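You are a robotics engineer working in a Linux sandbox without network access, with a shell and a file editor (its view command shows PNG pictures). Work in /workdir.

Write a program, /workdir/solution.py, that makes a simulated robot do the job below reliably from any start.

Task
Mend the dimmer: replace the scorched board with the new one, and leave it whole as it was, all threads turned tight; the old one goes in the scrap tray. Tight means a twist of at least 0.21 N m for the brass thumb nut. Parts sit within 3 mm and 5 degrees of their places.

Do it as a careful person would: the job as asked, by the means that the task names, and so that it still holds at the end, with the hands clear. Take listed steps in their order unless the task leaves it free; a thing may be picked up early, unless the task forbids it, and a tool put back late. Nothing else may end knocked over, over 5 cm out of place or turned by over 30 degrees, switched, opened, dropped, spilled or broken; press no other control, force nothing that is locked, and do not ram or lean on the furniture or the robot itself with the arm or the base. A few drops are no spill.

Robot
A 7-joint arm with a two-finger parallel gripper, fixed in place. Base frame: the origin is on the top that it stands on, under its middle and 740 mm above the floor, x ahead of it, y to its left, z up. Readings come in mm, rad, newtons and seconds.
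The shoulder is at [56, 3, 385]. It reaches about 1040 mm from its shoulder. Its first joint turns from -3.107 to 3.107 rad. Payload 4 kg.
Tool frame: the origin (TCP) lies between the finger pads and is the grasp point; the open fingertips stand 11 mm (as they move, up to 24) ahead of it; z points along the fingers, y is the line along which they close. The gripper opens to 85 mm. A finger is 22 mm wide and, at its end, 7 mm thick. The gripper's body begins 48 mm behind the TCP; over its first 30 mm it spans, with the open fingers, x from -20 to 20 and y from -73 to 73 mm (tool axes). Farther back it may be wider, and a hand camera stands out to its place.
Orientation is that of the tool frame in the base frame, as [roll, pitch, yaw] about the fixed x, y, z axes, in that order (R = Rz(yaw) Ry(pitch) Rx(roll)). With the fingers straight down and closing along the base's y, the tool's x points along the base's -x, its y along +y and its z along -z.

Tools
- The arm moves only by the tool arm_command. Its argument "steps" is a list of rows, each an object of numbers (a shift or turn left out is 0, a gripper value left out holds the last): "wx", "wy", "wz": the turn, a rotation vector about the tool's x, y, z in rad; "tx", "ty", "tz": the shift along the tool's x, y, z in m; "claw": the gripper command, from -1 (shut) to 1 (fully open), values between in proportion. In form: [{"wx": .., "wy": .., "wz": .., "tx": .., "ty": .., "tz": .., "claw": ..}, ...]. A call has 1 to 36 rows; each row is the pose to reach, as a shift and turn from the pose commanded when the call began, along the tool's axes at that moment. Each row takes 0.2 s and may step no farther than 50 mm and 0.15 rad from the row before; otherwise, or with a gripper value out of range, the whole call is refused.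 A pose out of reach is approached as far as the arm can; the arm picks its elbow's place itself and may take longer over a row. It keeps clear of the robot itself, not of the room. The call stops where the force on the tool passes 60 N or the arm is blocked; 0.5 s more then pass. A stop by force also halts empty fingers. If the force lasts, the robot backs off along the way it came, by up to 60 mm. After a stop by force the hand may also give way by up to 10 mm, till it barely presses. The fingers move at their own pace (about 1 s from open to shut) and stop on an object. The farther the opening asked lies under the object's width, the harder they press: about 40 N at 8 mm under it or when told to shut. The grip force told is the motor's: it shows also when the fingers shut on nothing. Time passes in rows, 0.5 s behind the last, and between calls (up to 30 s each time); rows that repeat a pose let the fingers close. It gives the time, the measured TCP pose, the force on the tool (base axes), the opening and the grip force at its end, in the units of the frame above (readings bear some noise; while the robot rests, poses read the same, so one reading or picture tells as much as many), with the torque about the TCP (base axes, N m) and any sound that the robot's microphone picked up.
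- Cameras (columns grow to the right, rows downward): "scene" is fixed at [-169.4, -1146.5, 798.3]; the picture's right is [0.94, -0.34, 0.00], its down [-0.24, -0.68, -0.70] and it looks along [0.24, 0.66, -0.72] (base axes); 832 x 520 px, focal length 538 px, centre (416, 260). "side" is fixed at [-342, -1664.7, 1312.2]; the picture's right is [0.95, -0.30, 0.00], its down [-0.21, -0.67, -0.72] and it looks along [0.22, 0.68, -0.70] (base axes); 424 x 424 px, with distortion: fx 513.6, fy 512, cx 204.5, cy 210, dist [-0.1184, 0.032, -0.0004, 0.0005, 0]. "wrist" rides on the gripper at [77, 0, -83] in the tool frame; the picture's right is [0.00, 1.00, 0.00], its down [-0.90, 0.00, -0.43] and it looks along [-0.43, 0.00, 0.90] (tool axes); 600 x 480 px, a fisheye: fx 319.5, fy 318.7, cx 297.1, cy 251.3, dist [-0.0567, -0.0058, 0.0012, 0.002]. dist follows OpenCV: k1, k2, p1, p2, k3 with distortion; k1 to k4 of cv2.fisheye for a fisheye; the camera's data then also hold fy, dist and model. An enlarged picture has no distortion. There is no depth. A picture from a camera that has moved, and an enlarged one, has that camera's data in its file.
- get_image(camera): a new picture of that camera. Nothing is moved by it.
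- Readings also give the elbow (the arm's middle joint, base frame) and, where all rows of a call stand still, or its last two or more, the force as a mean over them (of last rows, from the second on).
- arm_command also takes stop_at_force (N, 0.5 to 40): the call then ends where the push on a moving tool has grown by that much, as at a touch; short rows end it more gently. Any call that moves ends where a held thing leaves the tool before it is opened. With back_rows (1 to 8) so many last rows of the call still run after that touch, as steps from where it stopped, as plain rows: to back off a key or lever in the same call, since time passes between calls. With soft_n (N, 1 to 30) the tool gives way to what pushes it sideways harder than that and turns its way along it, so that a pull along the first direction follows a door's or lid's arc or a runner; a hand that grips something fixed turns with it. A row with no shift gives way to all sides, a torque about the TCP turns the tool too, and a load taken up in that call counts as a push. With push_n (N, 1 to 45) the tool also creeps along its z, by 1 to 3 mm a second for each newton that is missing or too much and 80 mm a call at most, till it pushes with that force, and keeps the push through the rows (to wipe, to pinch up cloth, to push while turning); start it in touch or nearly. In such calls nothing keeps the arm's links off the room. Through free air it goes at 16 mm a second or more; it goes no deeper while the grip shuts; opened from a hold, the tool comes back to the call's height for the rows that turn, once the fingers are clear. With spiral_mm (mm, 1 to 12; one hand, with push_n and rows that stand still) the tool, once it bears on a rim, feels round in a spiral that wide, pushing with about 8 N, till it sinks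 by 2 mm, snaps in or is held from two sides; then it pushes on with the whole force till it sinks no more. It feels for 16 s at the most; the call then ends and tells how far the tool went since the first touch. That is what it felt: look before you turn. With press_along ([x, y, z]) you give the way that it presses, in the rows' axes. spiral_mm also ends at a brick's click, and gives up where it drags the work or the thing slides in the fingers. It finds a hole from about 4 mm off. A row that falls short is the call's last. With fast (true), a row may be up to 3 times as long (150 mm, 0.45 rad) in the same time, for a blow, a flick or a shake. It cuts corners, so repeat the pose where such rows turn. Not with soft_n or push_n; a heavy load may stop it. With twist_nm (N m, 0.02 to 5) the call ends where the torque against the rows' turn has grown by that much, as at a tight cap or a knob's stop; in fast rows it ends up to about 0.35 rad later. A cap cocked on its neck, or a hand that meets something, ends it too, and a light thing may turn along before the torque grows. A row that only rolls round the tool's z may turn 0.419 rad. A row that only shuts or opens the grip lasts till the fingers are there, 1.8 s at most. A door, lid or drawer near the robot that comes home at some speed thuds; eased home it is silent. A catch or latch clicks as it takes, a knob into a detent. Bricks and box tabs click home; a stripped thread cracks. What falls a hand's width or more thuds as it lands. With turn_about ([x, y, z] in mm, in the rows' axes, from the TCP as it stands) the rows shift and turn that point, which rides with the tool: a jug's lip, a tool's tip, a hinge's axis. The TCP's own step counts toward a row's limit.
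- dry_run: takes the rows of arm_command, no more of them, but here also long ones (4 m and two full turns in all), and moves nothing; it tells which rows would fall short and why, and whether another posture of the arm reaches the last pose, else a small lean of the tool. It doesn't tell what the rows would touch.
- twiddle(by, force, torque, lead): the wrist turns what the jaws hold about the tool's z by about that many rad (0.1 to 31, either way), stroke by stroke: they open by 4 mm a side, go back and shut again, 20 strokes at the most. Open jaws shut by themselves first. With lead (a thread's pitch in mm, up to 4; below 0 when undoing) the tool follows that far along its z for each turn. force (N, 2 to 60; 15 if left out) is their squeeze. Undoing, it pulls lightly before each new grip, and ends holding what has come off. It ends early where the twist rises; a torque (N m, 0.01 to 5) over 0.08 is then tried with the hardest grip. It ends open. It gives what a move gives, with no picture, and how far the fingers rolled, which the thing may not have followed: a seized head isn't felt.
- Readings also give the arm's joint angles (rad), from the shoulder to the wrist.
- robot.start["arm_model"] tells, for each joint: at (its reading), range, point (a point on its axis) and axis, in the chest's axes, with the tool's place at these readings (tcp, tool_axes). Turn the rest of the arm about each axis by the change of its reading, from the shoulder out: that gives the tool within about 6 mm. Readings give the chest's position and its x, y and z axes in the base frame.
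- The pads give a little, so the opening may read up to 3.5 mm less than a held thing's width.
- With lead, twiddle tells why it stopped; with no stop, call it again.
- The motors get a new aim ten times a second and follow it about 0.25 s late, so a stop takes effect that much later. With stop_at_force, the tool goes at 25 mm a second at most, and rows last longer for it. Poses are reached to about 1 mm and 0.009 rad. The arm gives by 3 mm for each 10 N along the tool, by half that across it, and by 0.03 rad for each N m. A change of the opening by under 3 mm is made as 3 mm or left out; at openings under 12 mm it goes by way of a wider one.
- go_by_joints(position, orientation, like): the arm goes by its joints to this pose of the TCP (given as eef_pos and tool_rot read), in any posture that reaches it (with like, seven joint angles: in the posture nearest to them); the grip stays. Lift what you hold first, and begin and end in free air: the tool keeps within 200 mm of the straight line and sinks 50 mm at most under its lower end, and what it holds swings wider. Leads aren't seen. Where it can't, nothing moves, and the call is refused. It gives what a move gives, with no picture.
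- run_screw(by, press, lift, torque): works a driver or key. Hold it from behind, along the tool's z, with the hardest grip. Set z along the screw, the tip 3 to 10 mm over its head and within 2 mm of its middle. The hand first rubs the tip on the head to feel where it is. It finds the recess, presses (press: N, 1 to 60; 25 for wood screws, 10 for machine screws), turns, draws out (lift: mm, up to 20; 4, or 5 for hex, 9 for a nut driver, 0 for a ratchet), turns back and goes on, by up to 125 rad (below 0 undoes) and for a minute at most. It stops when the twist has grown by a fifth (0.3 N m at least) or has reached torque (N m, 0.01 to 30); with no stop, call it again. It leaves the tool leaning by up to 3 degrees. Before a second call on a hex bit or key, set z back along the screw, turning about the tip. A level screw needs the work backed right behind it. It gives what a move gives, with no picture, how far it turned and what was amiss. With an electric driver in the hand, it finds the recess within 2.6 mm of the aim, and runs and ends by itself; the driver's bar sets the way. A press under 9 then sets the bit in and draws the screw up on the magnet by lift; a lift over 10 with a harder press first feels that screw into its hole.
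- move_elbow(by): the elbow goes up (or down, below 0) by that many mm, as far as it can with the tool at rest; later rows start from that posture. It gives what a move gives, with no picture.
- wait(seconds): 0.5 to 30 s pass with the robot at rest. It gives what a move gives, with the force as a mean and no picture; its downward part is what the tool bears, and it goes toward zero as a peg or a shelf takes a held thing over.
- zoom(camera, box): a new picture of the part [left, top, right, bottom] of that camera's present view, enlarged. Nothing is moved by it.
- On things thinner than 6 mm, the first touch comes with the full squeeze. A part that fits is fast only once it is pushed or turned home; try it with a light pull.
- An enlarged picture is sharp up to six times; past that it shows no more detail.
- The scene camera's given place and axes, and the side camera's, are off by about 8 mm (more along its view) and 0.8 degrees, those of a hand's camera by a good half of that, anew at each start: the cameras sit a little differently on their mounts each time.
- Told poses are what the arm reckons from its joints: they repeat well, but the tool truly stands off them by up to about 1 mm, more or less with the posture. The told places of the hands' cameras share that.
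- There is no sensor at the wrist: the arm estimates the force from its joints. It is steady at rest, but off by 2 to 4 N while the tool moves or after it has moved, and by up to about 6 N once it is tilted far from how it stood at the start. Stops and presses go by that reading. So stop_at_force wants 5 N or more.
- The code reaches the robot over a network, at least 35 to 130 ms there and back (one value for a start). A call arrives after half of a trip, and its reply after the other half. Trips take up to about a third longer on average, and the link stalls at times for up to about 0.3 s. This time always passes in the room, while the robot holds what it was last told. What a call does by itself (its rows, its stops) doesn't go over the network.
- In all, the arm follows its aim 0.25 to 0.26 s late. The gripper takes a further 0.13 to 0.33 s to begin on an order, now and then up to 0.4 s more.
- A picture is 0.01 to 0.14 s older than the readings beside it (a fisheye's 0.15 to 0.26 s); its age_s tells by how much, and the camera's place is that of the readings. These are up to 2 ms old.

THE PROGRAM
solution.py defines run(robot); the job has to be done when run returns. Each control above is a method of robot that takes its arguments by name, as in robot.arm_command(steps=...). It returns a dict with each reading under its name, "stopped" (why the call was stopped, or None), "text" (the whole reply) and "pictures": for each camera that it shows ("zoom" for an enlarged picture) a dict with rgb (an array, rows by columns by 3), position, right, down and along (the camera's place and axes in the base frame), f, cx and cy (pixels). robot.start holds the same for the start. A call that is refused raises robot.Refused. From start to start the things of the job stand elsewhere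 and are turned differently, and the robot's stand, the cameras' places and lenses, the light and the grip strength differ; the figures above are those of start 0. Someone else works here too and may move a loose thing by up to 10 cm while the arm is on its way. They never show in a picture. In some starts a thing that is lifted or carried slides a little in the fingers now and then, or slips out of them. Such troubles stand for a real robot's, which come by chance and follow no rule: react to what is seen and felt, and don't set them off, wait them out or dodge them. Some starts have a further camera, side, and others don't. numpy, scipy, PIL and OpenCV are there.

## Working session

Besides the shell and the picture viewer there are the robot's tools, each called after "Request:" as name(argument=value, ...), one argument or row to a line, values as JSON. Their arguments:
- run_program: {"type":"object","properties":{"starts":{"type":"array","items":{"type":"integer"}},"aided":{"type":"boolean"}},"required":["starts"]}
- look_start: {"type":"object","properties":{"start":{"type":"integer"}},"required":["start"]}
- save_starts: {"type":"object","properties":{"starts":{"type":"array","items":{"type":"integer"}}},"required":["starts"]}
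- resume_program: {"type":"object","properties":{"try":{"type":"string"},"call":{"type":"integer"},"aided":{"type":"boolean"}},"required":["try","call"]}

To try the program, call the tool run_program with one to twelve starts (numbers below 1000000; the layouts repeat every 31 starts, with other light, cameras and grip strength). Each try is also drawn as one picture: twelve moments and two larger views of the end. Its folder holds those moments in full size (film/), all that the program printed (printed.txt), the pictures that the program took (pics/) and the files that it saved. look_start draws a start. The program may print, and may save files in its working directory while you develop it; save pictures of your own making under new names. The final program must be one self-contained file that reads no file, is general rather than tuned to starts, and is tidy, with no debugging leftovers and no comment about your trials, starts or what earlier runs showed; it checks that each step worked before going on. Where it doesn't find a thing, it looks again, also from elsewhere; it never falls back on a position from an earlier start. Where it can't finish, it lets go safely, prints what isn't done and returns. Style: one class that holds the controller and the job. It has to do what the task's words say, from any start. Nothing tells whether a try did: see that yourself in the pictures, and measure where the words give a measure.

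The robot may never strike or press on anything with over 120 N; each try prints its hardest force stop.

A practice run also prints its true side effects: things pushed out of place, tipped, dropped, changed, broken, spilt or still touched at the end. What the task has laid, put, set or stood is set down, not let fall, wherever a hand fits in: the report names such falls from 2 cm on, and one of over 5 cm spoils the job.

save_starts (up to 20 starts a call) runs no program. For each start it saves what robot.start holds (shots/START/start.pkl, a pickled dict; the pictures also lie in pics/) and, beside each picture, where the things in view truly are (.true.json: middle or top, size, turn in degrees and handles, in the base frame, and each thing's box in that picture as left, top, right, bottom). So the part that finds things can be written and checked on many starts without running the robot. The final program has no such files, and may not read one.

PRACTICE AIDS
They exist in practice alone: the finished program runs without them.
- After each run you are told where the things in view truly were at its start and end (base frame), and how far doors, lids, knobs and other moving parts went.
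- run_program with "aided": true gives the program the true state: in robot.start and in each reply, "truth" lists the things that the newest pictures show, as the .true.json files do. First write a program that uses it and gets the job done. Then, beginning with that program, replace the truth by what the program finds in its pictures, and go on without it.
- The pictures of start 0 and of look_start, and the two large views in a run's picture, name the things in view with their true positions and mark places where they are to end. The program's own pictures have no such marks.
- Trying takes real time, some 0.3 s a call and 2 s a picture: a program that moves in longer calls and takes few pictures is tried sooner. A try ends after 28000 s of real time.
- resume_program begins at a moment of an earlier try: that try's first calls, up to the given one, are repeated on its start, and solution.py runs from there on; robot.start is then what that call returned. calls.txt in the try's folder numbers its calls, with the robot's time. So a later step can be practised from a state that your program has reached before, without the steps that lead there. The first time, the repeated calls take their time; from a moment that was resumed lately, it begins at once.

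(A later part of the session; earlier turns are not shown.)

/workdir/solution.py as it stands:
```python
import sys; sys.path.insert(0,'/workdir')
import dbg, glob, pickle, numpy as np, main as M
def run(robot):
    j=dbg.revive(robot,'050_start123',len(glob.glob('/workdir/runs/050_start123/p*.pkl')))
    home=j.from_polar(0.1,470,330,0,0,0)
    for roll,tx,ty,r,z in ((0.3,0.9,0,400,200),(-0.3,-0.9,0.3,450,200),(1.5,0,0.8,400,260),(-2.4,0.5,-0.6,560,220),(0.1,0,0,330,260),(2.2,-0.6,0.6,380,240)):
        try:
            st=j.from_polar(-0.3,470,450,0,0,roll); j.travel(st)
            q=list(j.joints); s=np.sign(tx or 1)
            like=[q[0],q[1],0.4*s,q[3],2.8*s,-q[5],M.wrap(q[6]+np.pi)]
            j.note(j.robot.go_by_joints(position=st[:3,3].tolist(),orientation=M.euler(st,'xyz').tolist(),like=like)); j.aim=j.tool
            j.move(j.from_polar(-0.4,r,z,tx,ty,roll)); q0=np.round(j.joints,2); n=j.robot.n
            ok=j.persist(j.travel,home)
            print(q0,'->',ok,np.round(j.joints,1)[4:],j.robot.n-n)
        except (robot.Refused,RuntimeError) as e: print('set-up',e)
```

```bash
cd /workdir; sed -n 900,1320p main.py
```

```text
    # --------------------------------------------------------------------------------- looking

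    def picture(self, points=None):
        """A wrist picture with the arm at rest, enlarged round the points where that helps."""
        if not self.resting:
            self.note(self.robot.wait(seconds=0.5))
            self.resting = True
        limits = np.array(self.lens.usable.shape[::-1])
        low, high = np.zeros(2), limits
        if points is not None:
            self.lens.pose = nudged(self.tool @ self.camera, self.mount)
            pixels = project(self.lens, points)
            middle = np.clip((pixels.min(0) + pixels.max(0)) / 2, 50, limits - 50)
            half = np.maximum(np.ptp(pixels, axis=0) / 2 + 18, 50)
            low, high = np.maximum(middle - half, 0), np.minimum(middle + half, limits)
        shot = None
        if (high - low).max() < 380:
            box = np.r_[low, high].astype(int).tolist()
            shot = self.robot.zoom(camera="wrist", box=box)["pictures"]["zoom"]
        if shot is None or shot["f"] < self.lens.focal[0]:
            shot = self.robot.get_image(camera="wrist")["pictures"]["wrist"]
        view = make_view(shot, self.mount)
        view.tool = view.told @ inv(self.camera)
        view.tool[:3, 3] = view.told[:3, 3] - view.tool[:3, :3] @ CAMERA
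        if len(self.offsets) < 12:
            self.offsets.append(view.tool[:3, 3] - self.tool[:3, 3] + np.mean(self.offsets, axis=0))
        blank_out(view, view.tool, hand(self.gap)[:7])
        return view

    def surroundings(self):
        """A whole wrist picture in which what the hand holds does not count."""
        view = self.picture()
        if self.held:
            blank_out(view, view.tool @ self.hold, SHAPES[self.held])
        return view

    def viewpoint(self, name, ranges, yaws, sidesteps=(0,)):
        """A free tool pose from which the camera looks at the part, over the bench if it can be."""
        target = carry(self.at[name], (0, 0, size(name)[2] * (0.3 if name == "chassis" else 1)))
        heights, points = widened(self.heights(), 10), self.load_points()
        leans = (0, 0.2, -0.2, 0.45, -0.4)
        for limits in (heights + 999 * ~self.bench, heights):
            for length, lean, yaw, side in product(ranges, leans, yaws, sidesteps):
                tool = downward(yaw, lean)
                tool[:3, 3] = target - carry(tool @ self.camera, (side, -0.05 * length, length))
                if self.workable(raised(tool, -10), points, limits, 40):
                    return tool
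        raise RuntimeError(f"there is no room to look at the {name}")

    def facing(self, name, turn=0):
        """Tool yaws to look at a part with: along it first, and the easiest on the wrist first."""
        bearing = self.polar(self.at[name])[0]
        along = 0 if name in NUTS else wrap(2 * (heading(self.at[name]) - bearing)) / 2
        return bearing + along + turn + np.array([0, np.pi, -np.pi / 2, np.pi / 2])

    # ------------------------------------------------------------------------------ the survey

    @staticmethod
    def seen_as_mat(views, points):
        return np.any([sample(cv2.erode(colour_mask(view, "mat"), BLOCK), project(view, points))
                       for view in views], axis=0)

    def map_mat(self, views):
        """Maps where the mat shows and, from its outline, the bench top."""
        mat = self.seen_as_mat(views, COARSE).astype(np.uint8)
        mat = cv2.morphologyEx(mat, cv2.MORPH_OPEN, BLOCK)
        mat = np.pad(mat[1:-1, 1:-1], 1)
        _, labels, stats, _ = cv2.connectedComponentsWithStats(mat)
        areas = np.r_[0, stats[1:, cv2.CC_STAT_AREA]]
        large = (areas > 0.1 * areas.max())[labels]
        if not large.any():
            raise RuntimeError("the bench is not in sight")
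        hull = cv2.convexHull(cv2.findNonZero(large * mat))
        bench = cv2.fillConvexPoly(np.zeros_like(mat), hull, 1)
        self.mat, self.bench = np.kron(mat & bench, BLOCK) > 0, np.kron(bench, BLOCK) > 0

    def map_heights(self, views):
        """Maps what else stands on the bench. Space counts as filled where no view shows the mat
        through it and filled space lies just below."""
        self.map_mat(views)
        known = self.bodies(self.standing()) + [(flat(), body) for body in STAND]
        known = stamp(np.zeros_like(self.ground), known, 22) > 0
        filled = (inland((inland(self.bench) > 12) & ~self.mat & ~known) > 7)[1::3, 1::3]
        allowed, tops = (self.bench & ~known)[1::3, 1::3], np.zeros(filled.shape, np.float32)
        for level in range(0, 290, 10):
            filled = (cv2.dilate(filled.astype(np.uint8), BLOCK) > 0) & allowed
            filled[filled] = ~self.seen_as_mat(views, COARSE[filled] + (0, 0, level))
            tops[filled] = level + 10
        self.ground = widened(np.kron(cv2.medianBlur(tops, 3), BLOCK), 4)
        self.mat = (self.mat | known) & self.bench

    def overview(self, scene=None):
        """Takes pictures from high up, spread over the part of the bench that is within reach.
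        Given a view of the whole scene to start from, it maps the bench as it goes."""
        middle = self.polar(self.bench_middle())[0]
        eyes = [self.from_polar(middle + side / radius, radius, 460, 0, -lean, 0)
                for radius, lean in ((340, 0), (570, 0.45), (790, 0.45))
                for side in (-285, -95, 95, 285)]
        heights, points = widened(self.heights(), 30), self.load_points()
        stations = [eye @ flat(*-CAMERA) for eye in eyes]
        stations = [tool for tool in stations if self.workable(tool, points, heights, 0)]
        views = []
        while True:
            depth = inland(self.bench)
            choices = [index for index, tool in enumerate(stations)
                       if depth[cells(carry(tool, CAMERA))] > 90]
            if not choices and not views:
                raise RuntimeError("there is nowhere to look at the bench from")
            if not choices:
                return views
            self.travel(stations.pop(min(choices, key=lambda i: distance(stations[i], self.tool))))
            views.append(self.surroundings())
            if scene:
                self.map_mat([scene] + views)

    def bench_middle(self):
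        return flat(*(np.argwhere(self.bench).mean(0) * CELL - MAP_SPAN))

    def assembly(self, name):
        """The parts that are looked for together with that one."""
        together = name == "chassis" or name in self.mounted
        return ["chassis", *sorted(self.mounted)] if together else [name]

    def twins(self, name):
        """The poses of the parts that look like that one."""
        return [self.at[other] for pair in (NUTS, BOARDS) for other in pair
                if name in pair and other in self.standing(name)]

    def spot(self, name, views, span):
        """Looks for a part, by its colours, within span of where it was last known."""
        names = self.assembly(name)
        last = self.at[names[0]]
        yaws = np.arange(0, 360, 4) if names[0] in BOARDS else np.arange(-90, 90, 3)
        yaws = heading(last) + np.radians([0] if names[0] in NUTS else yaws)
        bodies = [(inv(last) @ pose, body) for pose, body in self.bodies(names)]
        pose, score = search(views, bodies, last, span, yaws, self.twins(names[0]))
        if score > 0.25 and mismatch(names[0], pose, last) > 9:
            self.update(names[0], pose)
        return score > 0.25

    def survey(self):
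        """Finds the dimmer, the new board and the tray, and maps the bench round them."""
        self.at = {}
        scene = make_view(self.robot.get_image(camera="scene")["pictures"]["scene"])
        self.map_mat([scene])
        views = self.overview(scene)
        middle = self.bench_middle()
        self.at = {"bench": flat(), "tray": middle, "new board": middle}
        self.place_dimmer(middle)
        if not all(self.spot(name, views, 650) for name in ("chassis", "tray", "new board")):
            raise RuntimeError("the dimmer, the new board and the tray were not all found")
        self.map_heights(views)
        close_views = self.calibrate()
        self.locate("tray")
        self.locate("new board")
        for view in views:
            view.pose = nudged(view.told, self.mount)
        self.map_heights(views)
        self.find_card_end(views + close_views)

    def place_dimmer(self, chassis):
        self.at.update({name: chassis @ SEATS[name] for name in self.mounted}, chassis=chassis)

    def calibrate(self):
        """Works out how the wrist camera truly sits, from several looks at the closed dimmer. The
        looks that can be fitted at once bring the others within reach."""
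        self.locate("cover")
        bearing, views = self.polar(self.at["cover"])[0], []
        for turn, length, side in ((0, 340, 0), (-1, 230, 60), (-2.1, 210, 0), (-0.6, 260, -90),
                                   (0.5, 175, 0), (1.2, 250, 80), (2.1, 210, 0)):
            yaws = bearing + turn * np.array([1, 0.7, 0.4])
            self.travel(self.viewpoint("cover", (length, length + 50, 400), yaws, (side, 0)))
            views.append(self.picture(carry(self.at["cover"], corners("cover"))))
        for reach, needed in ((12, 1), (12, 2), (8, 3), (2, 5)):
            misfit = self.adjust_mount(views, reach, needed)
        if misfit > 0.4:
            raise RuntimeError("the looks at the dimmer do not agree")
        return views

    def adjust_mount(self, views, reach, needed):
        """Finds the mount and the cover's pose that suit the views best; returns the misfit."""
        model = SHAPES["cover"][:2] + [solid(x, 0, 76.4, 87, 28.9) for x in (-STUD_X, STUD_X)]
        cover, doubt = self.at["cover"], reach * np.array([0.6, 0.6, 0.5, 0.002, 0.002, 0.0025])
        fits = [(view, fit([view], model, cover, doubt, reach)) for view in views]
        least = max(0.55, 0.68 * max(seen.quality for _, seen in fits))
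        fits = [(view, seen) for view, seen in fits if seen.quality > least]
        if len(fits) < needed:
            raise RuntimeError("the dimmer did not show clearly enough to calibrate on")
        scales = np.array([1, 1, 1, 0.003, 0.003, 0.003, 1, 1, 0.003])

        def misses(values):
            pose, parts = cover @ flat(*values[6:8], 0, values[8]), [0.05 * (values / scales)[:6]]
            for view in views:
                view.pose = nudged(view.told, values[:6])
            for view, seen in fits:
                error = project(view, carry(pose, seen.edges[:, :3])) - seen.pixels
                parts.append((error * seen.normals).sum(1)[seen.found])
            return np.concatenate(parts)

        best = least_squares(misses, np.r_[self.mount, 0, 0, 0], x_scale=scales, loss="soft_l1",
                             f_scale=0.3).x
        self.mount = best[:6]
        self.update("cover", cover @ flat(*best[6:8], 0, best[8]))
        return np.median(np.abs(misses(best)))

    def find_card_end(self, views):
        """Turns the chassis's frame so that the end with the yellow CARD END label is its -x."""
        label = lattice(np.arange(-70, -34, 2), np.r_[-57:-44:2, 45:58:2], [24]).reshape(-1, 3)
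        ways = [self.at["chassis"] @ flat(yaw=yaw) for yaw in (0, np.pi)]
        yellow = np.zeros(2)
        for (index, way), view in product(enumerate(ways), views):
            points = carry(way, label)
            shown = ~hidden(view.pose[:3, 3], points, self.bodies(self.mounted))
            hits = sample(colour_mask(view, "yellow"), project(view, points))
            yellow[index] += (hits * shown).sum()
        if yellow.max() < 20 + 3 * yellow.min():
            raise RuntimeError("the label at the card end was not seen")
        self.place_dimmer(ways[yellow.argmax()])

    def update(self, name, pose):
        """Notes a part's new pose; if a part of the dimmer has gone far, so has the rest."""
        shift = pose @ inv(self.at[name])
        shift[2, 3] = 0
        if name in ("chassis", "cover") or mismatch(name, shift @ self.at[name], self.at[name]) > 4:
            for part in self.assembly(name):
                self.at[part] = shift @ self.at[part]
        self.at[name] = pose

    def sight(self, name, pose, doubt=LEVEL, reach=4, least=0.4):
        """Fits a part, expected at that pose, to a new picture from where the arm stands."""
        view = self.picture(carry(pose, corners(name)))
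        others = self.bodies(self.standing(name))
        if self.held:
            others += [(view.tool @ self.hold, body) for body in SHAPES[self.held]]
        result = fit([view], SHAPES[name], pose, doubt, reach, others)
        if result.quality < least:
            raise RuntimeError(f"the {name} does not show where it should")
        return result.pose

    def measure(self, name, **options):
        """Notes where a part shows from where the arm stands; a nut may be part way up its stud."""
        screwed_on = name in NUTS and name in self.mounted
        pose = self.sight(name, self.at[name], ON_THREAD if screwed_on else LEVEL, **options)
        if screwed_on:
            seat = SEATS[name][2, 3]
            pose[2, 3] = np.clip(pose[2, 3], seat, seat + THREAD_LENGTH + 2)
        self.update(name, pose)

    def locate(self, name):
        """Goes and finds out exactly where a part is now, looking past what the hand holds."""
        if name in self.fallen:
            return self.locate_fallen(name)
        near = 190 if name in NUTS or self.held in NUTS else 270
        sidesteps = {None: (0,), "cover": (170, -170)}.get(self.held, (110, -110))
        for extra, turn in ((0, 0), (0, 0), (60, 1.2), (0, 0), (60, -1.2), (0, 0)):
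            if turn < 0 and not self.spot(name, self.overview(), 650):
                continue
            ranges = near + extra + np.array([0, 60, 130])
            self.travel(self.viewpoint(name, ranges, self.facing(name, turn), sidesteps))
            with suppress(RuntimeError):
                return self.measure(name, reach=9, least=0.7)
            expected, view = self.at[name], self.surroundings()
            if self.spot(name, [view], 140) and distance(self.at[name], expected) < 40:
                with suppress(RuntimeError):
                    return self.measure(name, reach=9, least=0.45)
        if name in SEATS and name not in self.mounted:
            self.fallen.add(name)
        raise RuntimeError(f"the {name} was not found")

    def confirm(self, name):
        """Sees whether a part has been moved. Past a held part, small shifts cannot be told."""
        known = dict(self.at)
        self.locate(name)
        if mismatch(name, self.at[name], known[name]) < 10:
            self.at = known

    # ---------------------------------------------------------------------------- fallen parts

    def look_round(self, name, turn, enlarged):
        """Pictures of a part from three sides."""
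        ranges, views = 250 + size(name)[0] / 2 + np.array([0, 70, 140]), []
        for side in (-1.9, 0, 1.9):
            yaws = self.polar(self.at[name])[0] + turn + side * np.array([1, 0.6, 0.3])
            self.travel(self.viewpoint(name, ranges, yaws))
            views.append(self.picture(carry(self.at[name], corners(name)) if enlarged else None))
        return views

    def tint(self, view, body, points):
        """1 where a point shows the solid's colour before the mat, -1 where it shows the mat."""
        eye = view.pose[:3, 3]
        behind = eye + (points - eye) * eye[2] / np.maximum(eye[2] - points[..., 2:], 1)
        image = colour_mask(view, body.colours[0]).astype(np.float32) - colour_mask(view, "mat")
        return np.minimum(sample(image, project(view, points)), self.mat[cells(behind)])

    def coverage(self, name, views, places, turns):
        """For each guess at a part's place and turn, its tint summed over its silhouettes."""
        scores, heights = np.zeros(len(places)), self.heights(name, shrink=24)
        for body in (body for body in SHAPES[name] if body.colours):
            points, normals = facets(body)
            points = (points - core(name)) @ turns.inv().as_matrix() + places[:, None]
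            sunk = points[..., 2] < heights[cells(points)] - 3
            for view in views:
                toward = turns.inv().apply(view.pose[:3, 3] - places)
                areas = np.maximum(toward @ normals.T, 0) / norm(toward, axis=1, keepdims=True)
                scores += (areas * np.where(sunk, -2, self.tint(view, body, points))).sum(1)
        return scores

    @staticmethod
    def attitudes(name, rough, heights):
        """Every way round that a part may lie where its main solid roughly is, both flat on what
        is below and loose, each with its doubt and a bonus. Only a nut is righted from its back."""
        centre = rough @ flat(*core(name))
        x, y, _ = place = centre[:3, 3]
        yaws = np.radians(np.arange(0, 181, 26 if name in NUTS else 180))
        for roll, yaw in product((0, 90, 180, 270), yaws):
            resting = flat(x, y, heights[cells(place)], heading(centre) + yaw) @ lying(name, roll)
            resting[:2, 3] += (place - carry(resting, core(name)))[:2]
            loose = centre @ flat(yaw=yaw) @ rolled(roll) @ flat(*-core(name))
            for pose, doubt, bonus in ((resting, LEVEL, 0.15), (loose, FREE, 0)):
                if name in NUTS or tilt(pose) < 2.3:
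                    yield pose, doubt, bonus

    def fit_fallen(self, name, views, rough):
        """The pose of a fallen part, or None if none fits clear of the other things. A part whose
        ends look alike is taken to point as it last did."""
        heights, others = self.heights(name, shrink=24), self.bodies(self.standing(name))
        poses, merits, least = [], [], 0.68 if name in NUTS else 0.55
        for pose, doubt, bonus in self.attitudes(name, rough, heights):
            pose = fit(views, SHAPES[name], pose, doubt, 9, others).pose
            result = fit(views, SHAPES[name], pose, doubt, 4, others)
            inner = carry(result.pose, (0, 0, 0.75 * size(name)[2]))
            if result.quality > least and inner[2] > heights[cells(inner)]:
                poses.append(result.pose)
                merits.append(result.quality + bonus)
        if not poses:
            return None
        centres = poses @ flat(*core(name))
        turns = Rotation.from_matrix(centres[:, :3, :3])
        scores = self.coverage(name, views, centres[:, :3, 3], turns)
        pose = poses[np.argmax(scores / max(scores.max(), 1) + merits)]
        if name not in BOARDS and pose[:3, 0] @ self.at[name][:3, 0] < 0:
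            pose = pose @ flat(yaw=np.pi)
        return spun_level(pose) if name in NUTS else pose

    def spot_fallen(self, name, views, span):
        """Looks for a fallen part within span of where it was last known, passing over whatever
        only has its colour. Returns its pose or None."""
        body, axis = SHAPES[name][0], np.arange(-span, span, 6)
        places = lattice(*self.at[name][:2, 3:] + axis, np.arange(3, 130, 8)).reshape(-1, 3)
        places = places[places[:, 2] > self.heights(name, shrink=24)[cells(places)]]
        shunned = [(pose, other) for pose, other in self.bodies(self.standing(name, "chassis"))
                   if other.colours[:1] == body.colours[:1]]
        for _ in range(4):
            for view, (pose, lookalike) in product(views, shunned):
                blank_out(view, pose, [lookalike])
            votes = sum(self.tint(view, body, places) for view in views)
            likely = places[votes >= min(0.7 * votes.max(), votes.max())]
            rough = swarm(partial(self.coverage, name, views), likely, body) @ flat(*-core(name))
            pose, shunned = self.fit_fallen(name, views, rough), [(rough, body)]
            if pose is not None:
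                return pose
        return None

    def locate_fallen(self, name):
        """Finds a part that has fallen, in whatever attitude it lies and on whatever."""
        for turn, span in ((0.3, 150), (0, 650), (-0.3, 150)):
            views = self.overview() if span > 150 else self.look_round(name, turn, False)
            pose = self.spot_fallen(name, views, span)
            if pose is not None:
                self.at[name] = pose
                pose = self.fit_fallen(name, self.look_round(name, -turn, name in NUTS), pose)
            if pose is not None:
                self.at[name] = pose
                if tilt(pose) < 0.01 and abs(pose[2, 3]) < 1:
                    self.fallen.discard(name)
                return
        raise RuntimeError(f"the fallen {name} was not found")

    # -------------------------------------------------------------------------------- planning

    def free_spots(self, name):
        """Level poses on clear mat for a part to wait at, the roomiest and handiest first. A nut
        can roll, so it is kept well away from the bench's edge and from tall things."""
        length, width, height = size(name)
        claimed = np.zeros_like(self.ground)
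        for points in (points for other, points in self.claims.items() if other != name):
            claimed[cells(points[points[:, 2] < height + 8])] = 1
        depth = inland(self.bench)
        bare = self.mat & (depth > 20) & (self.heights(name) < 1)
        room, unclaimed = inland(bare), inland(bare & (widened(claimed, 6) < 1))
        places = COARSE[::3, ::3].reshape(-1, 3)
        radii = norm(places[:, :2] - self.shoulder[:2], axis=1)
        places = places[(room[cells(places)] > width / 2) & (depth[cells(places)] > 90)
                        & (radii > 260) & (radii < 700)]
        footprint = filling(solid(0, 0, 0, 0, length, width), 12, [0])
        yaws = np.radians(np.arange(0, 360, 90 if name in set(NUTS) - self.fallen else 10))
        under = cells(np.array([places[:, None] + carry(flat(yaw=yaw), footprint) for yaw in yaws]))
        margins, spare = room[under].min(2), unclaimed[under].min(2)
        leeway = np.minimum(depth - 60, inland(self.ground < 100))[cells(places)]
        leeway = np.minimum(leeway, 150) if name in NUTS else 0
        costs = norm(places - self.at["chassis"][:3, 3], axis=1) - 10 * np.minimum(spare, 45)
        if name in self.fallen:
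            bearings = np.arctan2(*(places - self.shoulder).T[1::-1])
            askew = np.sin(yaws[:, None] - bearings) ** 2
            costs = costs / 10 - np.minimum(margins, 140) - leeway + 300 * askew
        elif name in self.spots:
            turns = np.abs(wrap(yaws - heading(self.spots[name])))[:, None]
            costs = norm(places - self.spots[name][:3, 3], axis=1) + 50 * turns
        else:
            costs = costs - 3 * leeway
        rows, columns = np.nonzero(margins > 7)
        best = np.argsort((costs + 900 * (spare <= 7))[rows, columns])[:1500]
        return [flat(*places[columns[index]], yaws[rows[index]]) for index in best]

    def places(self, name, site):
        """The poses in which a part may be set down on the bench, the tray or the chassis."""
        if site == "bench":
            return self.free_spots(name)
        if site == "tray":
            return [self.at[site] @ flat(x, 0, 4, yaw) for x in (0, -14, 14) for yaw in (0, np.pi)]
        seat = self.at[site] @ SEATS[name]
```

```bash
cd /workdir; sed -n 1320,1710p main.py
```

```text
        seat = self.at[site] @ SEATS[name]
        if name not in NUTS:
            return [seat]
        poses = [seat @ flat(z=THREAD_LENGTH, yaw=yaw) for yaw in TWELFTHS]
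        return sorted(poses, key=lambda pose: abs(self.polar(pose @ self.grasp.pose)[5]))

    def open_grasps(self, name, kind, heights):
        """The grasps that the hand can take a part with where it is, the plainest first."""
        def awkwardness(grasp):
            tool = self.at[name] @ grasp.pose
            return grasp.cost + 0.1 * abs(self.polar(tool)[5]) + 9 * max(slant(tool) - 0.74, 0)

        if self.held:
            present = SimpleNamespace(**{**vars(self.grasp), "pose": inv(self.hold)})
            return [present] if present.kind <= kind else []
        choices = pinches(name, self.at[name]) if kind == PINCH else grasps(name, kind)
        return (grasp for grasp in sorted(choices, key=awkwardness)
                if self.workable(self.at[name] @ grasp.pose, hand_skin(grasp.opening), heights))

    def plan(self, name, site):
        """A grasp that serves both where the part is and on the site, with the site and the place
        on it. If no one grasp does, the part has to stop on the bench first; a fallen part is put
        there as nearly upright as the hand can turn it, a pinched one just as it lay."""
        if name in self.fallen:
            options = [*product([MAKESHIFT], RELEASES[name], (0, 24), ["bench"])]
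        else:
            options = [*product([PLAIN], [0], (0, 24), dict.fromkeys((site, "bench"))),
                       *product([MAKESHIFT], [0], (0, 24), ["bench"])]
        if name in NUTS:
            options += product([PINCH], [np.degrees(tilt(self.at[name]))], (0, 24), ["bench"])
        slack = 4 if self.held else 0
        for kind, angle, shrink, stop in options:
            heights, spots = self.heights(name, shrink=shrink), self.places(name, stop)
            for grasp in self.open_grasps(name, kind, heights):
                points = hand_skin(grasp.opening)
                for roll in {angle, -angle}:
                    attitude = lying(name, roll) @ flat(yaw=grasp.spin * (kind == MAKESHIFT))
                    tool = attitude @ grasp.pose
                    if carry(tool, points)[:, 2].min() < 1 - slack:
                        continue
                    for spot in spots:
                        if self.workable(spot @ tool, points, heights, slack=slack):
                            return grasp, stop, spot @ attitude
        raise RuntimeError(f"there is no way to move the {name}")

    def reserve(self):
        """Goes through the job in thought and claims the room that each move will need, so that
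        no part is put down in the way of a later one."""
        closed, bare = self.at, self.ground
        order = (*NUTS, "cover", "bar", *BOARDS)
        for name in (*BOARDS, "cover", "bar", *NUTS):
            removed = order[:order.index(name)]
            self.at = {part: pose for part, pose in closed.items() if part not in removed}
            site = {"old board": "tray", "new board": "chassis"}.get(name, "bench")
            with suppress(RuntimeError):
                grasp, site, goal = self.plan(name, site)
                points = np.r_[carry(grasp.pose, hand_skin(grasp.opening)), skin(SHAPES[name])]
                self.claims[name] = np.r_[carry(closed[name], points), carry(goal, points)]
                if site == "bench":
                    self.spots[name] = goal
                    waiting = [(goal, body) for body in SHAPES[name]]
                    self.ground = stamp(self.ground.copy(), waiting, 6)
        self.at, self.ground = closed, bare

    # -------------------------------------------------------------------------------- handling

    def check_grip(self):
        """Raises, and counts the part as fallen, if the fingers' gap shows that it has gone."""
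        if self.held and not self.grips(self.grasp.width, self.grasp.play):
            name, last = self.held, self.tool @ self.hold
            self.at[name], self.held = flat(*last[:2, 3], 0, heading(last)), None
            self.fallen.add(name)
            raise RuntimeError(f"the {name} is not between the fingers")

    def seen_hold(self):
        """How the part appears to sit in the fingers now, or None if it does not show clearly."""
        self.check_grip()
        view = self.picture(carry(self.tool @ self.hold, corners(self.held)))
        near, far = (fit([view], SHAPES[self.held], view.tool @ self.hold, IN_HAND, reach,
                         self.bodies(self.standing()), view.tool @ flat(z=16)) for reach in (3, 10))
        best = far if far.quality > near.quality + 0.06 else near
        return inv(view.tool) @ best.pose if best.quality > 0.4 else None

    def check_hold(self):
        """Notes how the part sits in the fingers, as it may slide; tells whether that showed."""
        seen = self.seen_hold()
        if seen is not None:
            self.hold = seen @ self.bias
        return seen is not None

    def straddle(self, name, grasp):
        """Lowers the open fingers round a part, after a last look at it from close by."""
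        self.jaws(grasp.opening)
        self.travel(backed(self.at[name] @ grasp.pose, HOVER))
        self.measure(name)
        tool = self.at[name] @ grasp.pose
        self.settle(backed(tool, 28))
        if self.creep(tool, 10, 5) and distance(self.tool, tool) > 2:
            raise RuntimeError(f"something is in the way of the fingers at the {name}")
        self.settle(tool)

    def take(self, name, grasp):
        """Notes that the shut fingers hold the part, and by how much the camera misjudges that."""
        if not self.grips(grasp.width, grasp.play):
            raise RuntimeError(f"the fingers missed the {name}")
        miss = change_between(self.at[name] @ grasp.pose, self.tool) * (1, 0, 1, 0, 1, 0)
        self.held, self.grasp, self.hold = name, grasp, inv(nudged(grasp.pose, miss))
        self.mounted.discard(name)
        self.bias = np.eye(4)
        seen = self.seen_hold()
        if seen is not None and mismatch(name, seen, self.hold) < 3:
            self.bias = inv(seen) @ self.hold

    def slide_out(self):
        """Draws the held part out from under the stand's plate, should it reach under it."""
        part = carry(self.aim @ self.hold, skin(SHAPES[self.held]))
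        if not covers(STAND[0], part, 8).any():
            return
        self.move(raised(self.aim, 5))
        points, heights = self.load_points(), self.heights()
        shifts = sorted(lattice(*[np.arange(-72, 73, 4)] * 2, [0]).reshape(-1, 3), key=norm)
        goals = [flat(*shift) @ self.aim for shift in shifts
                 if not covers(STAND[0], part + shift, 8).any()]
        if not goals:
            raise RuntimeError(f"the {self.held} is too far under the stand")
        free = (goal for goal in goals if self.workable(goal, points, heights))
        self.creep(next(free, goals[0]), 10, 5)

    def pick(self, name, grasp):
        """Grips a part and lifts it, gently till it is off whatever guides it."""
        on_bench = carry(self.at[name], corners(name))[:, 2].min() < 2.5
        self.straddle(name, grasp)
        self.jaws(0)
        self.take(name, grasp)
        if on_bench:
            return self.slide_out()
        if self.creep(raised(self.aim, ENTRY[name] + 3), 25, 5):
            self.check_grip()
            raise RuntimeError(f"the {name} is stuck")
        self.check_hold()
        self.move(raised(self.aim, max(STUD_TOP + 15 - (self.tool @ self.hold)[2, 3], 0)))

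    def lower(self, goal, entry):
        """Lowers the held part to the goal, feeling for its guides where it catches on them; entry
        is the height at which it meets them. If it does not get there, it is lifted free again."""
        def above():
            return raised(goal, entry + 4) @ inv(self.hold)

        def gap():
            return (self.tool @ self.hold)[2, 3] - goal[2, 3]

        if self.creep(above(), 9, 5):
            return False
        self.settle(above())
        for _ in range(3):
            self.creep(raised(self.aim, -gap() - 6), 5, 1.25)
            self.check_grip()
            if entry and gap() > 0.9 and self.held not in BOARDS:
                self.check_hold()
            if entry and gap() > 0.9:
                down = (-self.aim[2, :3]).tolist()
                self.send([np.zeros(6)] * 3, push_n=6, spiral_mm=3, press_along=down)
            cocked = norm(change_between(above(), self.tool)[3:]) > 0.06
            if not entry or gap() < 0.9 or cocked:
                break
        if -4 < gap() < (1.6 if entry else 5):
            return True
        self.check_hold()
        if self.creep(above(), 20):
            name = self.held
            self.let_go(self.tool @ self.hold)
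            raise RuntimeError(f"the {name} has jammed")
        return False

    def let_go(self, pose):
        self.jaws(self.grasp.opening)
        self.at[self.held], self.held = pose, None
        self.move(backed(self.aim, HOVER))

    def sight_stud(self, goal):
        """The held nut's goal, corrected by a look at the stud. The more the camera leans over the
        nut, the farther the hand draws back to see past it; a hidden stud is left to be felt."""
        above, points, heights = self.aim, self.load_points(), self.heights()
        for back in 55 * max(above[2, 0], 0) + np.array([0, 15, 30]):
            tool = flat(*carry(flat(yaw=heading(above)), (-back, 0, 0))) @ above
            if self.workable(tool, points, heights, 0):
                self.move(tool)
            with suppress(RuntimeError):
                goal = raised(self.sight("stud", raised(goal, -THREAD_LENGTH)), THREAD_LENGTH)
                break
        self.move(above)
        return goal

    def check_place(self, name, goal, guided):
        """Raises unless a part that has been let go shows at its goal, from here or elsewhere."""
        try:
            seen = self.sight(name, goal, ON_THREAD if name in NUTS else LEVEL, 4 if guided else 9)
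        except RuntimeError:
            self.locate(name)
            seen = self.at[name]
        if mismatch(name, seen, goal) > (3.5 if guided else 20):
            self.at[name] = seen
            raise RuntimeError(f"the {name} does not sit in its place")

    def set_down(self, site):
        """Puts the held part down on the site, or else on the bench, and checks that it sits there.
        Returns which of the two it was, or None if the part is not yet upright."""
        name = self.held
        if site != "bench" and self.grasp.kind == PLAIN:
            self.confirm("cover" if name in NUTS else "bar" if name == "cover" else site)
        _, site, goal = self.plan(name, site)
        guided = site == "chassis"
        self.travel(raised(goal, STUD_TOP + 30 - goal[2, 3] if guided else HOVER) @ inv(self.hold))
        if not self.check_hold() and site != "bench":
            return self.set_down("bench")
        if guided and name in NUTS:
            goal = self.sight_stud(goal)
        if not self.lower(goal, ENTRY[name] * guided):
            if site != "bench":
                return self.set_down("bench")
            self.mat[cells(carry(goal, skin(SHAPES[name])))] = False
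            raise RuntimeError(f"something is in the way of the {name}")
        self.let_go(goal)
        if tilt(goal) > 0.01:
            return None
        self.fallen.discard(name)
        self.check_place(name, goal, guided)
        if guided:
            self.mounted.add(name)
        return site

    def transfer(self, name, site):
        """Brings a part to the site, by way of the bench where it has to be gripped anew."""
        for _ in range(5):
            if not self.held:
                if site == "chassis" and name not in NUTS and name not in self.fallen:
                    self.locate(site)
                self.locate(name)
                self.pick(name, self.plan(name, site)[0])
            if self.set_down(site) == site:
                return
        raise RuntimeError(f"the {name} could not be brought to the {site}")

    # -------------------------------------------------------------------------------- the nuts

    def take_stance(self, name, way):
        """Straddles a nut at the start of the longest stroke that the hand can make round it,
        leaning as little as its reach allows. Returns the grasp and the stroke's angle."""
        heights, points = self.heights(), hand_skin(size(name)[0] + SPREAD)
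        yaws = self.polar(self.at[name])[0] + way * np.linspace(-2.3, 2.3, 24)
        poses = [flat(*self.at[name][:3, 3], yaw) for yaw in yaws]
        for grasp in (grasp for grasp in grasps(name) if grasp.yaw == 0):
            free = [self.workable(pose @ grasp.pose, points, heights, HOVER + 10) for pose in poses]
            runs = groupby(range(len(free)), free.__getitem__)
            arc = max((list(indices) for usable, indices in runs if usable), key=len, default=[])
            if len(arc) > 10:
                self.at[name] = poses[arc[0]]
                self.straddle(name, grasp)
                return grasp, yaws[arc[-1]] - yaws[arc[0]]
        raise RuntimeError(f"there is no room to turn the {name}")

    def swing(self, name, angle, opening, rise=0, **options):
        """Sets the fingers, then swings the tool round the nut's axis, anticlockwise from above."""
        centre = carry(inv(self.aim), self.at[name][:3, 3])
        upright = self.aim[2, 2] < -0.999
        axis = np.array([0, 0, -1]) if upright else self.aim[2, :3]
        count = int(abs(angle) / (0.41 if upright else 0.14)) + 1
        changes = []
        for share in np.arange(count + 1) / count:
            turn = axis * angle * share
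            orbit = 0 if upright else centre - Rotation.from_rotvec(turn).apply(centre)
            changes.append(np.r_[orbit + axis * rise * share, turn])
        self.opening, self.at[name] = opening, raised(self.at[name], rise)
        stopped = self.send(changes, **options)
        if stopped and not options:
            raise RuntimeError(f"the hand was stopped at the {name} ({stopped})")
        if opening < size(name)[0] and not self.grips(size(name)[0]):
            raise RuntimeError(f"the fingers missed the {name}")
        return stopped

    def backed_off(self, name):
        """How far a nut is above its seat."""
        return self.at[name][2, 3] - SEATS[name][2, 3]

    def unscrew(self, name):
        """Turns a nut off its thread, stroke by stroke, and lifts it off the stud."""
        self.locate(name)
        grasp, stroke = self.take_stance(name, 1)
        advance = PITCH * stroke / (2 * np.pi)
        for _ in range(int((THREAD_LENGTH + 4) / advance)):
            self.swing(name, stroke, 0, np.clip(THREAD_LENGTH - self.backed_off(name), 0, advance))
            if self.backed_off(name) > THREAD_LENGTH - 0.01:
                gripped = self.aim
                caught = self.creep(raised(gripped, ENTRY[name] + 4), 7)
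                if not self.grips(grasp.width):
                    raise RuntimeError(f"the fingers slid off the {name}")
                if not caught:
                    self.at[name] = self.tool @ inv(grasp.pose)
                    return self.take(name, grasp)
                self.move(gripped)
            self.swing(name, -stroke, grasp.width + 9)
        raise RuntimeError(f"the {name} did not come off")

    def tighten(self, name):
        """Runs a nut down with a light grip, then turns it tight with the hardest one."""
        grasp, stroke = self.take_stance(name, -1)
        advance = PITCH * -stroke / (2 * np.pi)
        for _ in range(int((self.backed_off(name) + 1) / advance) + 1):
            self.swing(name, stroke, grasp.width - 3, -np.clip(self.backed_off(name), 0, advance))
            self.swing(name, -stroke, grasp.width + 9)
        self.move(raised(self.aim, HOVER))
        self.take_stance(name, -1)
        if self.backed_off(name) > 1.5:
            raise RuntimeError(f"the {name} has not run down to the cover")
        start = self.aim
        for _ in range(4):
            tight = self.swing(name, -1.9, 0, twist_nm=TWIST)
            self.jaws(grasp.width + 9)
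            self.settle(start)
            if tight:
                self.swing(name, -1, 0)
                self.jaws(grasp.opening)
                return self.move(raised(self.aim, HOVER))
        raise RuntimeError(f"the {name} turns without getting tight")

    # --------------------------------------------------------------------------------- the job

    def take_off(self, name):
        if name in NUTS and name in self.mounted:
            self.unscrew(name)
        if name in BOARDS:
            self.mounted.discard(name)
        self.transfer(name, "tray" if name in BOARDS else "bench")

    def put_on(self, name):
        if name in self.mounted:
            self.locate(name)
        else:
            self.transfer(name, "chassis")
        if name in NUTS:
            self.tighten(name)
        self.claims.pop(name, None)

    def empty_hand(self):
        if self.held:
            self.set_down("bench")

    def back_off(self):
        """Frees the hand from whatever it is at, without letting go of a part that it carries."""
        with suppress(RuntimeError, self.robot.Refused):
            self.check_grip()
        if not self.held:
            self.jaws(max(self.opening, 50))
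        if self.aim[2, 3] < 300:
            self.creep(self.reachable(raised(self.aim, 40)), 25, 5)

    def persist(self, step, *arguments):
        """Tries a step till it has worked, a few times at most; tells whether it has."""
        for _ in range(8):
            try:
                step(*arguments)
                return True
            except (RuntimeError, self.robot.Refused) as trouble:
                print(f"Trouble: {trouble}.")
                self.back_off()
        return False

    def run(self):
        steps = [("find the parts", self.survey), ("plan where parts can wait", self.reserve),
                 *[(f"take the {name} out", self.take_off, name)
                   for name in (*NUTS, "cover", "bar", "old board")],
                 *[(f"put the {name} in", self.put_on, name)
                   for name in ("new board", "bar", "cover", *NUTS)]]
        while steps and self.persist(*steps[0][1:]):
            steps.pop(0)
        self.persist(self.empty_hand)
        self.back_off()
        left = "; ".join(step[0] for step in steps)
        print(f"Not done: {left}." if left else "The dimmer is mended.")


def run(robot):
    DimmerRepair(robot).run()
```

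```bash
cd /workdir; cp main.py old052.py; cp devsol.py solution.py; cat solution.py; python -c "import main"
```

```text
import sys; sys.path.insert(0,'/workdir')
import dbg, main as M
def run(robot):
    spy=dbg.install(robot); j=M.DimmerRepair(spy)
    try: j.run()
    finally: dbg.state(j)
```

Request:
run_program(
  starts=[134,135,136,137,138,139,140,141,142,143,144,145],
  aided=true,
)

```text
start 134: the program ran to its end; ended at 941 s after 538 calls; force stops 0; side effects: none; picture: runs/052_start134/film.png
truly, at the start (base frame, mm): dimmer chassis middle [363.0, 360.0, 57.0], turned 55.0 degrees; new board middle [122.0, 266.0, 24.0], turned 88.0 degrees; vented cover middle [363.0, 360.0, 72.0], turned 55.0 degrees; brass thumb nut middle [309.0, 283.0, 103.0], turned 55.0 degrees; brass thumb nut middle [417.0, 436.0, 103.0], turned 55.0 degrees; scrap top [534.0, 608.0, 4.0], turned 41.0 degrees
truly, at the end (base frame, mm): dimmer chassis middle [363.0, 359.0, 57.0], turned 55.0 degrees; new board middle [363.0, 359.0, 54.0], turned 55.0 degrees; vented cover middle [362.0, 359.0, 72.0], turned 55.0 degrees; brass thumb nut middle [309.0, 283.0, 103.0], turned 149.0 degrees; brass thumb nut middle [417.0, 436.0, 103.0], turned 86.0 degrees; scorched board middle [524.0, 599.0, 28.0], turned 41.0 degrees; scrap top [534.0, 608.0, 4.0], turned 41.0 degrees; scrap tray middle [534.0, 608.0, 13.0], turned 41.0 degrees; leaflet middle [45.0, 571.0, 133.0], turned 59.0 degrees
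The dimmer is mended.

start 135: the program ran to its end; ended at 1089 s after 560 calls; force stops 0; side effects: none; picture: runs/052_start135/film.png
truly, at the start (base frame, mm): dimmer chassis middle [339.0, 529.0, 57.0], turned -120.0 degrees; new board middle [545.0, 527.0, 24.0], turned -146.0 degrees; vented cover middle [339.0, 529.0, 72.0], turned -120.0 degrees; brass thumb nut middle [386.0, 610.0, 103.0], turned -120.0 degrees; brass thumb nut middle [292.0, 447.0, 103.0], turned -120.0 degrees; scrap top [175.0, 306.0, 4.0], turned 158.0 degrees; scrap tray middle [175.0, 306.0, 13.0], turned 158.0 degrees
truly, at the end (base frame, mm): dimmer chassis middle [339.0, 528.0, 57.0], turned -120.0 degrees; new board middle [340.0, 529.0, 54.0], turned -120.0 degrees; vented cover middle [339.0, 527.0, 72.0], turned -120.0 degrees; brass thumb nut middle [387.0, 610.0, 103.0], turned -70.0 degrees; brass thumb nut middle [292.0, 447.0, 103.0], turned 140.0 degrees; scorched board middle [174.0, 307.0, 28.0], turned -22.0 degrees; scrap top [175.0, 306.0, 4.0], turned 158.0 degrees; scrap tray middle [175.0, 306.0, 13.0], turned 158.0 degrees; leaflet middle [505.0, 203.0, 133.0], turned -124.0 degrees
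Trouble: the bar is not between the fingers.
The dimmer is mended.

start 136: the program ran to its end; ended at 1137 s after 632 calls; force stops 0; side effects: none; picture: runs/052_start136/film.png
truly, at the start (base frame, mm): dimmer chassis middle [396.0, 178.0, 57.0], turned -24.0 degrees; new board middle [181.0, 122.0, 24.0], turned 107.0 degrees; vented cover middle [396.0, 178.0, 72.0], turned -24.0 degrees; brass thumb nut middle [311.0, 217.0, 103.0], turned -24.0 degrees; brass thumb nut middle [482.0, 139.0, 103.0], turned -24.0 degrees; scrap top [722.0, 122.0, 4.0], turned 10.0 degrees; leaflet middle [374.0, 412.0, 133.0], turned -1.0 degrees
truly, at the end (base frame, mm): dimmer chassis middle [396.0, 178.0, 57.0], turned -25.0 degrees; new board middle [396.0, 179.0, 54.0], turned -25.0 degrees; vented cover middle [396.0, 178.0, 72.0], turned -25.0 degrees; brass thumb nut middle [311.0, 217.0, 103.0], turned -148.0 degrees; brass thumb nut middle [482.0, 139.0, 103.0], turned -13.0 degrees; scorched board middle [722.0, 122.0, 28.0], turned 10.0 degrees; scrap top [722.0, 122.0, 4.0], turned 10.0 degrees; leaflet middle [374.0, 412.0, 133.0], turned -1.0 degrees; scrap tray middle [722.0, 122.0, 13.0], turned 10.0 degrees
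Trouble: the new board is not between the fingers.
The dimmer is mended.

start 137: the program ran to its end; ended at 970 s after 544 calls; force stops 0; side effects: none; picture: runs/052_start137/film.png
truly, at the start (base frame, mm): dimmer chassis middle [482.0, 189.0, 57.0], turned -4.0 degrees; new board middle [188.0, 246.0, 24.0], turned -9.0 degrees; vented cover middle [482.0, 189.0, 72.0], turned -4.0 degrees; brass thumb nut middle [388.0, 195.0, 103.0], turned -4.0 degrees; brass thumb nut middle [576.0, 183.0, 103.0], turned -4.0 degrees; scrap top [779.0, 129.0, 4.0], turned -30.0 degrees
truly, at the end (base frame, mm): dimmer chassis middle [482.0, 189.0, 57.0], turned -4.0 degrees; new board middle [482.0, 189.0, 54.0], turned -4.0 degrees; vented cover middle [481.0, 189.0, 72.0], turned -4.0 degrees; brass thumb nut middle [388.0, 195.0, 103.0], turned 46.0 degrees; brass thumb nut middle [576.0, 183.0, 103.0], turned 53.0 degrees; scorched board middle [767.0, 135.0, 28.0], turned -29.0 degrees; scrap top [779.0, 129.0, 4.0], turned -30.0 degrees; leaflet middle [535.0, 432.0, 133.0], turned -14.0 degrees; scrap tray middle [779.0, 129.0, 13.0], turned -30.0 degrees
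The dimmer is mended.

start 138: the program ran to its end; ended at 1034 s after 588 calls; force stops 0; side effects: none; picture: runs/052_start138/film.png
truly, at the start (base frame, mm): dimmer chassis middle [519.0, 9.0, 57.0], turned 69.0 degrees; new board middle [192.0, 133.0, 24.0], turned 24.0 degrees; vented cover middle [519.0, 9.0, 72.0], turned 69.0 degrees; brass thumb nut middle [485.0, -78.0, 103.0], turned 69.0 degrees; brass thumb nut middle [552.0, 97.0, 103.0], turned 69.0 degrees; scrap top [773.0, 60.0, 4.0], turned -37.0 degrees
truly, at the end (base frame, mm): dimmer chassis middle [518.0, 9.0, 57.0], turned 69.0 degrees; new board middle [518.0, 10.0, 54.0], turned 69.0 degrees; vented cover middle [518.0, 9.0, 72.0], turned 69.0 degrees; brass thumb nut middle [484.0, -78.0, 103.0], turned 177.0 degrees; brass thumb nut middle [552.0, 97.0, 103.0], turned -179.0 degrees; scorched board middle [773.0, 61.0, 28.0], turned -37.0 degrees; scrap top [773.0, 60.0, 4.0], turned -37.0 degrees; leaflet middle [478.0, 346.0, 133.0], turned 7.0 degrees; scrap tray middle [773.0, 60.0, 13.0], turned -37.0 degrees
The dimmer is mended.

start 139: the program ran to its end; ended at 1020 s after 576 calls; force stops 0; side effects: none; picture: runs/052_start139/film.png
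truly, at the start (base frame, mm): dimmer chassis middle [528.0, 210.0, 57.0], turned -8.0 degrees; new board middle [516.0, -1.0, 24.0], turned -26.0 degrees; vented cover middle [528.0, 210.0, 72.0], turned -8.0 degrees; brass thumb nut middle [435.0, 222.0, 103.0], turned -8.0 degrees; brass thumb nut middle [621.0, 197.0, 103.0], turned -8.0 degrees; scrap top [825.0, 220.0, 4.0], turned -18.0 degrees; leaflet middle [546.0, 431.0, 133.0], turned 2.0 degrees
truly, at the end (base frame, mm): dimmer chassis middle [527.0, 209.0, 57.0], turned -8.0 degrees; new board middle [527.0, 210.0, 54.0], turned -8.0 degrees; vented cover middle [526.0, 210.0, 72.0], turned -8.0 degrees; brass thumb nut middle [434.0, 222.0, 103.0], turned 7.0 degrees; brass thumb nut middle [620.0, 197.0, 103.0], turned -70.0 degrees; scorched board middle [811.0, 223.0, 28.0], turned -18.0 degrees; scrap top [825.0, 220.0, 4.0], turned -18.0 degrees; leaflet middle [546.0, 431.0, 133.0], turned 2.0 degrees; scrap tray middle [825.0, 220.0, 13.0], turned -18.0 degrees; masking tape middle [895.0, 456.0, 13.0], turned 0.0 degrees
The dimmer is mended.

start 140: the program ran to its end; ended at 954 s after 551 calls; force stops 0; side effects: none; picture: runs/052_start140/film.png
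truly, at the start (base frame, mm): dimmer chassis middle [520.0, 89.0, 57.0], turned -23.0 degrees; new board middle [318.0, 55.0, 24.0], turned 75.0 degrees; vented cover middle [520.0, 89.0, 72.0], turned -23.0 degrees; brass thumb nut middle [434.0, 126.0, 103.0], turned -23.0 degrees; brass thumb nut middle [607.0, 52.0, 103.0], turned -23.0 degrees; scrap top [811.0, 88.0, 4.0], turned -24.0 degrees; leaflet middle [555.0, 334.0, 133.0], turned -3.0 degrees
truly, at the end (base frame, mm): dimmer chassis middle [520.0, 89.0, 57.0], turned -23.0 degrees; new board middle [520.0, 89.0, 54.0], turned -24.0 degrees; vented cover middle [519.0, 88.0, 72.0], turned -23.0 degrees; brass thumb nut middle [433.0, 126.0, 103.0], turned -7.0 degrees; brass thumb nut middle [606.0, 52.0, 103.0], turned 122.0 degrees; scorched board middle [812.0, 88.0, 28.0], turned -25.0 degrees; scrap top [811.0, 88.0, 4.0], turned -24.0 degrees; scrap tray middle [811.0, 88.0, 13.0], turned -24.0 degrees; leaflet middle [555.0, 334.0, 133.0], turned -3.0 degrees
The dimmer is mended.

start 141: the simulator could not run this start; take another

start 142: the program ran to its end; ended at 993 s after 549 calls; force stops 0; side effects: none; picture: runs/052_start142/film.png
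truly, at the start (base frame, mm): dimmer chassis middle [436.0, 77.0, 57.0], turned -3.0 degrees; new board middle [207.0, 166.0, 24.0], turned 131.0 degrees; vented cover middle [436.0, 77.0, 72.0], turned -3.0 degrees; brass thumb nut middle [342.0, 82.0, 103.0], turned -3.0 degrees; brass thumb nut middle [530.0, 72.0, 103.0], turned -3.0 degrees; scrap top [703.0, 174.0, 4.0], turned -14.0 degrees; scrap tray middle [703.0, 174.0, 13.0], turned -14.0 degrees
truly, at the end (base frame, mm): dimmer chassis middle [436.0, 77.0, 57.0], turned -3.0 degrees; new board middle [436.0, 76.0, 54.0], turned -3.0 degrees; vented cover middle [437.0, 77.0, 72.0], turned -3.0 degrees; brass thumb nut middle [342.0, 82.0, 103.0], turned 8.0 degrees; brass thumb nut middle [530.0, 72.0, 103.0], turned -137.0 degrees; scorched board middle [704.0, 173.0, 28.0], turned -14.0 degrees; scrap top [703.0, 174.0, 4.0], turned -14.0 degrees; scrap tray middle [703.0, 174.0, 13.0], turned -14.0 degrees; leaflet middle [462.0, 406.0, 133.0], turned -11.0 degrees
The dimmer is mended.

start 143: the program ran to its end; ended at 987 s after 557 calls; force stops 0; side effects: none; picture: runs/052_start143/film.png
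truly, at the start (base frame, mm): dimmer chassis middle [511.0, 95.0, 57.0], turned -17.0 degrees; new board middle [252.0, 146.0, 24.0], turned -63.0 degrees; vented cover middle [510.0, 95.0, 72.0], turned -17.0 degrees; brass thumb nut middle [421.0, 123.0, 103.0], turned -17.0 degrees; brass thumb nut middle [600.0, 67.0, 103.0], turned -17.0 degrees; scrap top [817.0, 106.0, 4.0], turned -6.0 degrees
truly, at the end (base frame, mm): dimmer chassis middle [510.0, 95.0, 57.0], turned -17.0 degrees; new board middle [511.0, 95.0, 54.0], turned -17.0 degrees; vented cover middle [510.0, 95.0, 72.0], turned -17.0 degrees; brass thumb nut middle [420.0, 123.0, 103.0], turned 3.0 degrees; brass thumb nut middle [600.0, 67.0, 103.0], turned 49.0 degrees; scorched board middle [803.0, 108.0, 28.0], turned -7.0 degrees; scrap top [817.0, 106.0, 4.0], turned -6.0 degrees; leaflet middle [545.0, 336.0, 133.0], turned 3.0 degrees; scrap tray middle [817.0, 106.0, 13.0], turned -6.0 degrees
The dimmer is mended.

start 144: the program ran to its end; ended at 954 s after 529 calls; force stops 0; side effects: none; picture: runs/052_start144/film.png
truly, at the start (base frame, mm): dimmer chassis middle [440.0, 44.0, 57.0], turned -34.0 degrees; new board middle [213.0, 80.0, 24.0], turned -68.0 degrees; vented cover middle [440.0, 44.0, 72.0], turned -34.0 degrees; brass thumb nut middle [362.0, 97.0, 103.0], turned -34.0 degrees; brass thumb nut middle [517.0, -9.0, 103.0], turned -34.0 degrees; scrap top [771.0, 134.0, 4.0], turned 17.0 degrees
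truly, at the end (base frame, mm): dimmer chassis middle [440.0, 44.0, 57.0], turned -34.0 degrees; new board middle [440.0, 44.0, 54.0], turned -34.0 degrees; vented cover middle [439.0, 44.0, 72.0], turned -34.0 degrees; brass thumb nut middle [362.0, 97.0, 103.0], turned -6.0 degrees; brass thumb nut middle [517.0, -9.0, 103.0], turned -80.0 degrees; scorched board middle [772.0, 133.0, 28.0], turned 17.0 degrees; scrap top [771.0, 134.0, 4.0], turned 17.0 degrees; scrap tray middle [771.0, 134.0, 13.0], turned 17.0 degrees; leaflet middle [454.0, 375.0, 133.0], turned 2.0 degrees
The dimmer is mended.

start 145: the program ran to its end; ended at 949 s after 559 calls; force stops 0; side effects: none; picture: runs/052_start145/film.png
truly, at the start (base frame, mm): dimmer chassis middle [504.0, 70.0, 57.0], turned -23.0 degrees; new board middle [273.0, 112.0, 24.0], turned 82.0 degrees; vented cover middle [504.0, 70.0, 72.0], turned -23.0 degrees; brass thumb nut middle [418.0, 107.0, 103.0], turned -23.0 degrees; brass thumb nut middle [591.0, 33.0, 103.0], turned -23.0 degrees; scrap top [779.0, 19.0, 4.0], turned 1.0 degrees
truly, at the end (base frame, mm): dimmer chassis middle [504.0, 69.0, 57.0], turned -23.0 degrees; new board middle [504.0, 69.0, 54.0], turned -23.0 degrees; vented cover middle [504.0, 70.0, 72.0], turned -23.0 degrees; brass thumb nut middle [418.0, 107.0, 103.0], turned -10.0 degrees; brass thumb nut middle [590.0, 32.0, 103.0], turned 127.0 degrees; scorched board middle [780.0, 19.0, 28.0], turned 1.0 degrees; scrap top [779.0, 19.0, 4.0], turned 1.0 degrees; scrap tray middle [779.0, 19.0, 13.0], turned 1.0 degrees; leaflet middle [531.0, 394.0, 133.0], turned -8.0 degrees
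The dimmer is mended.
```

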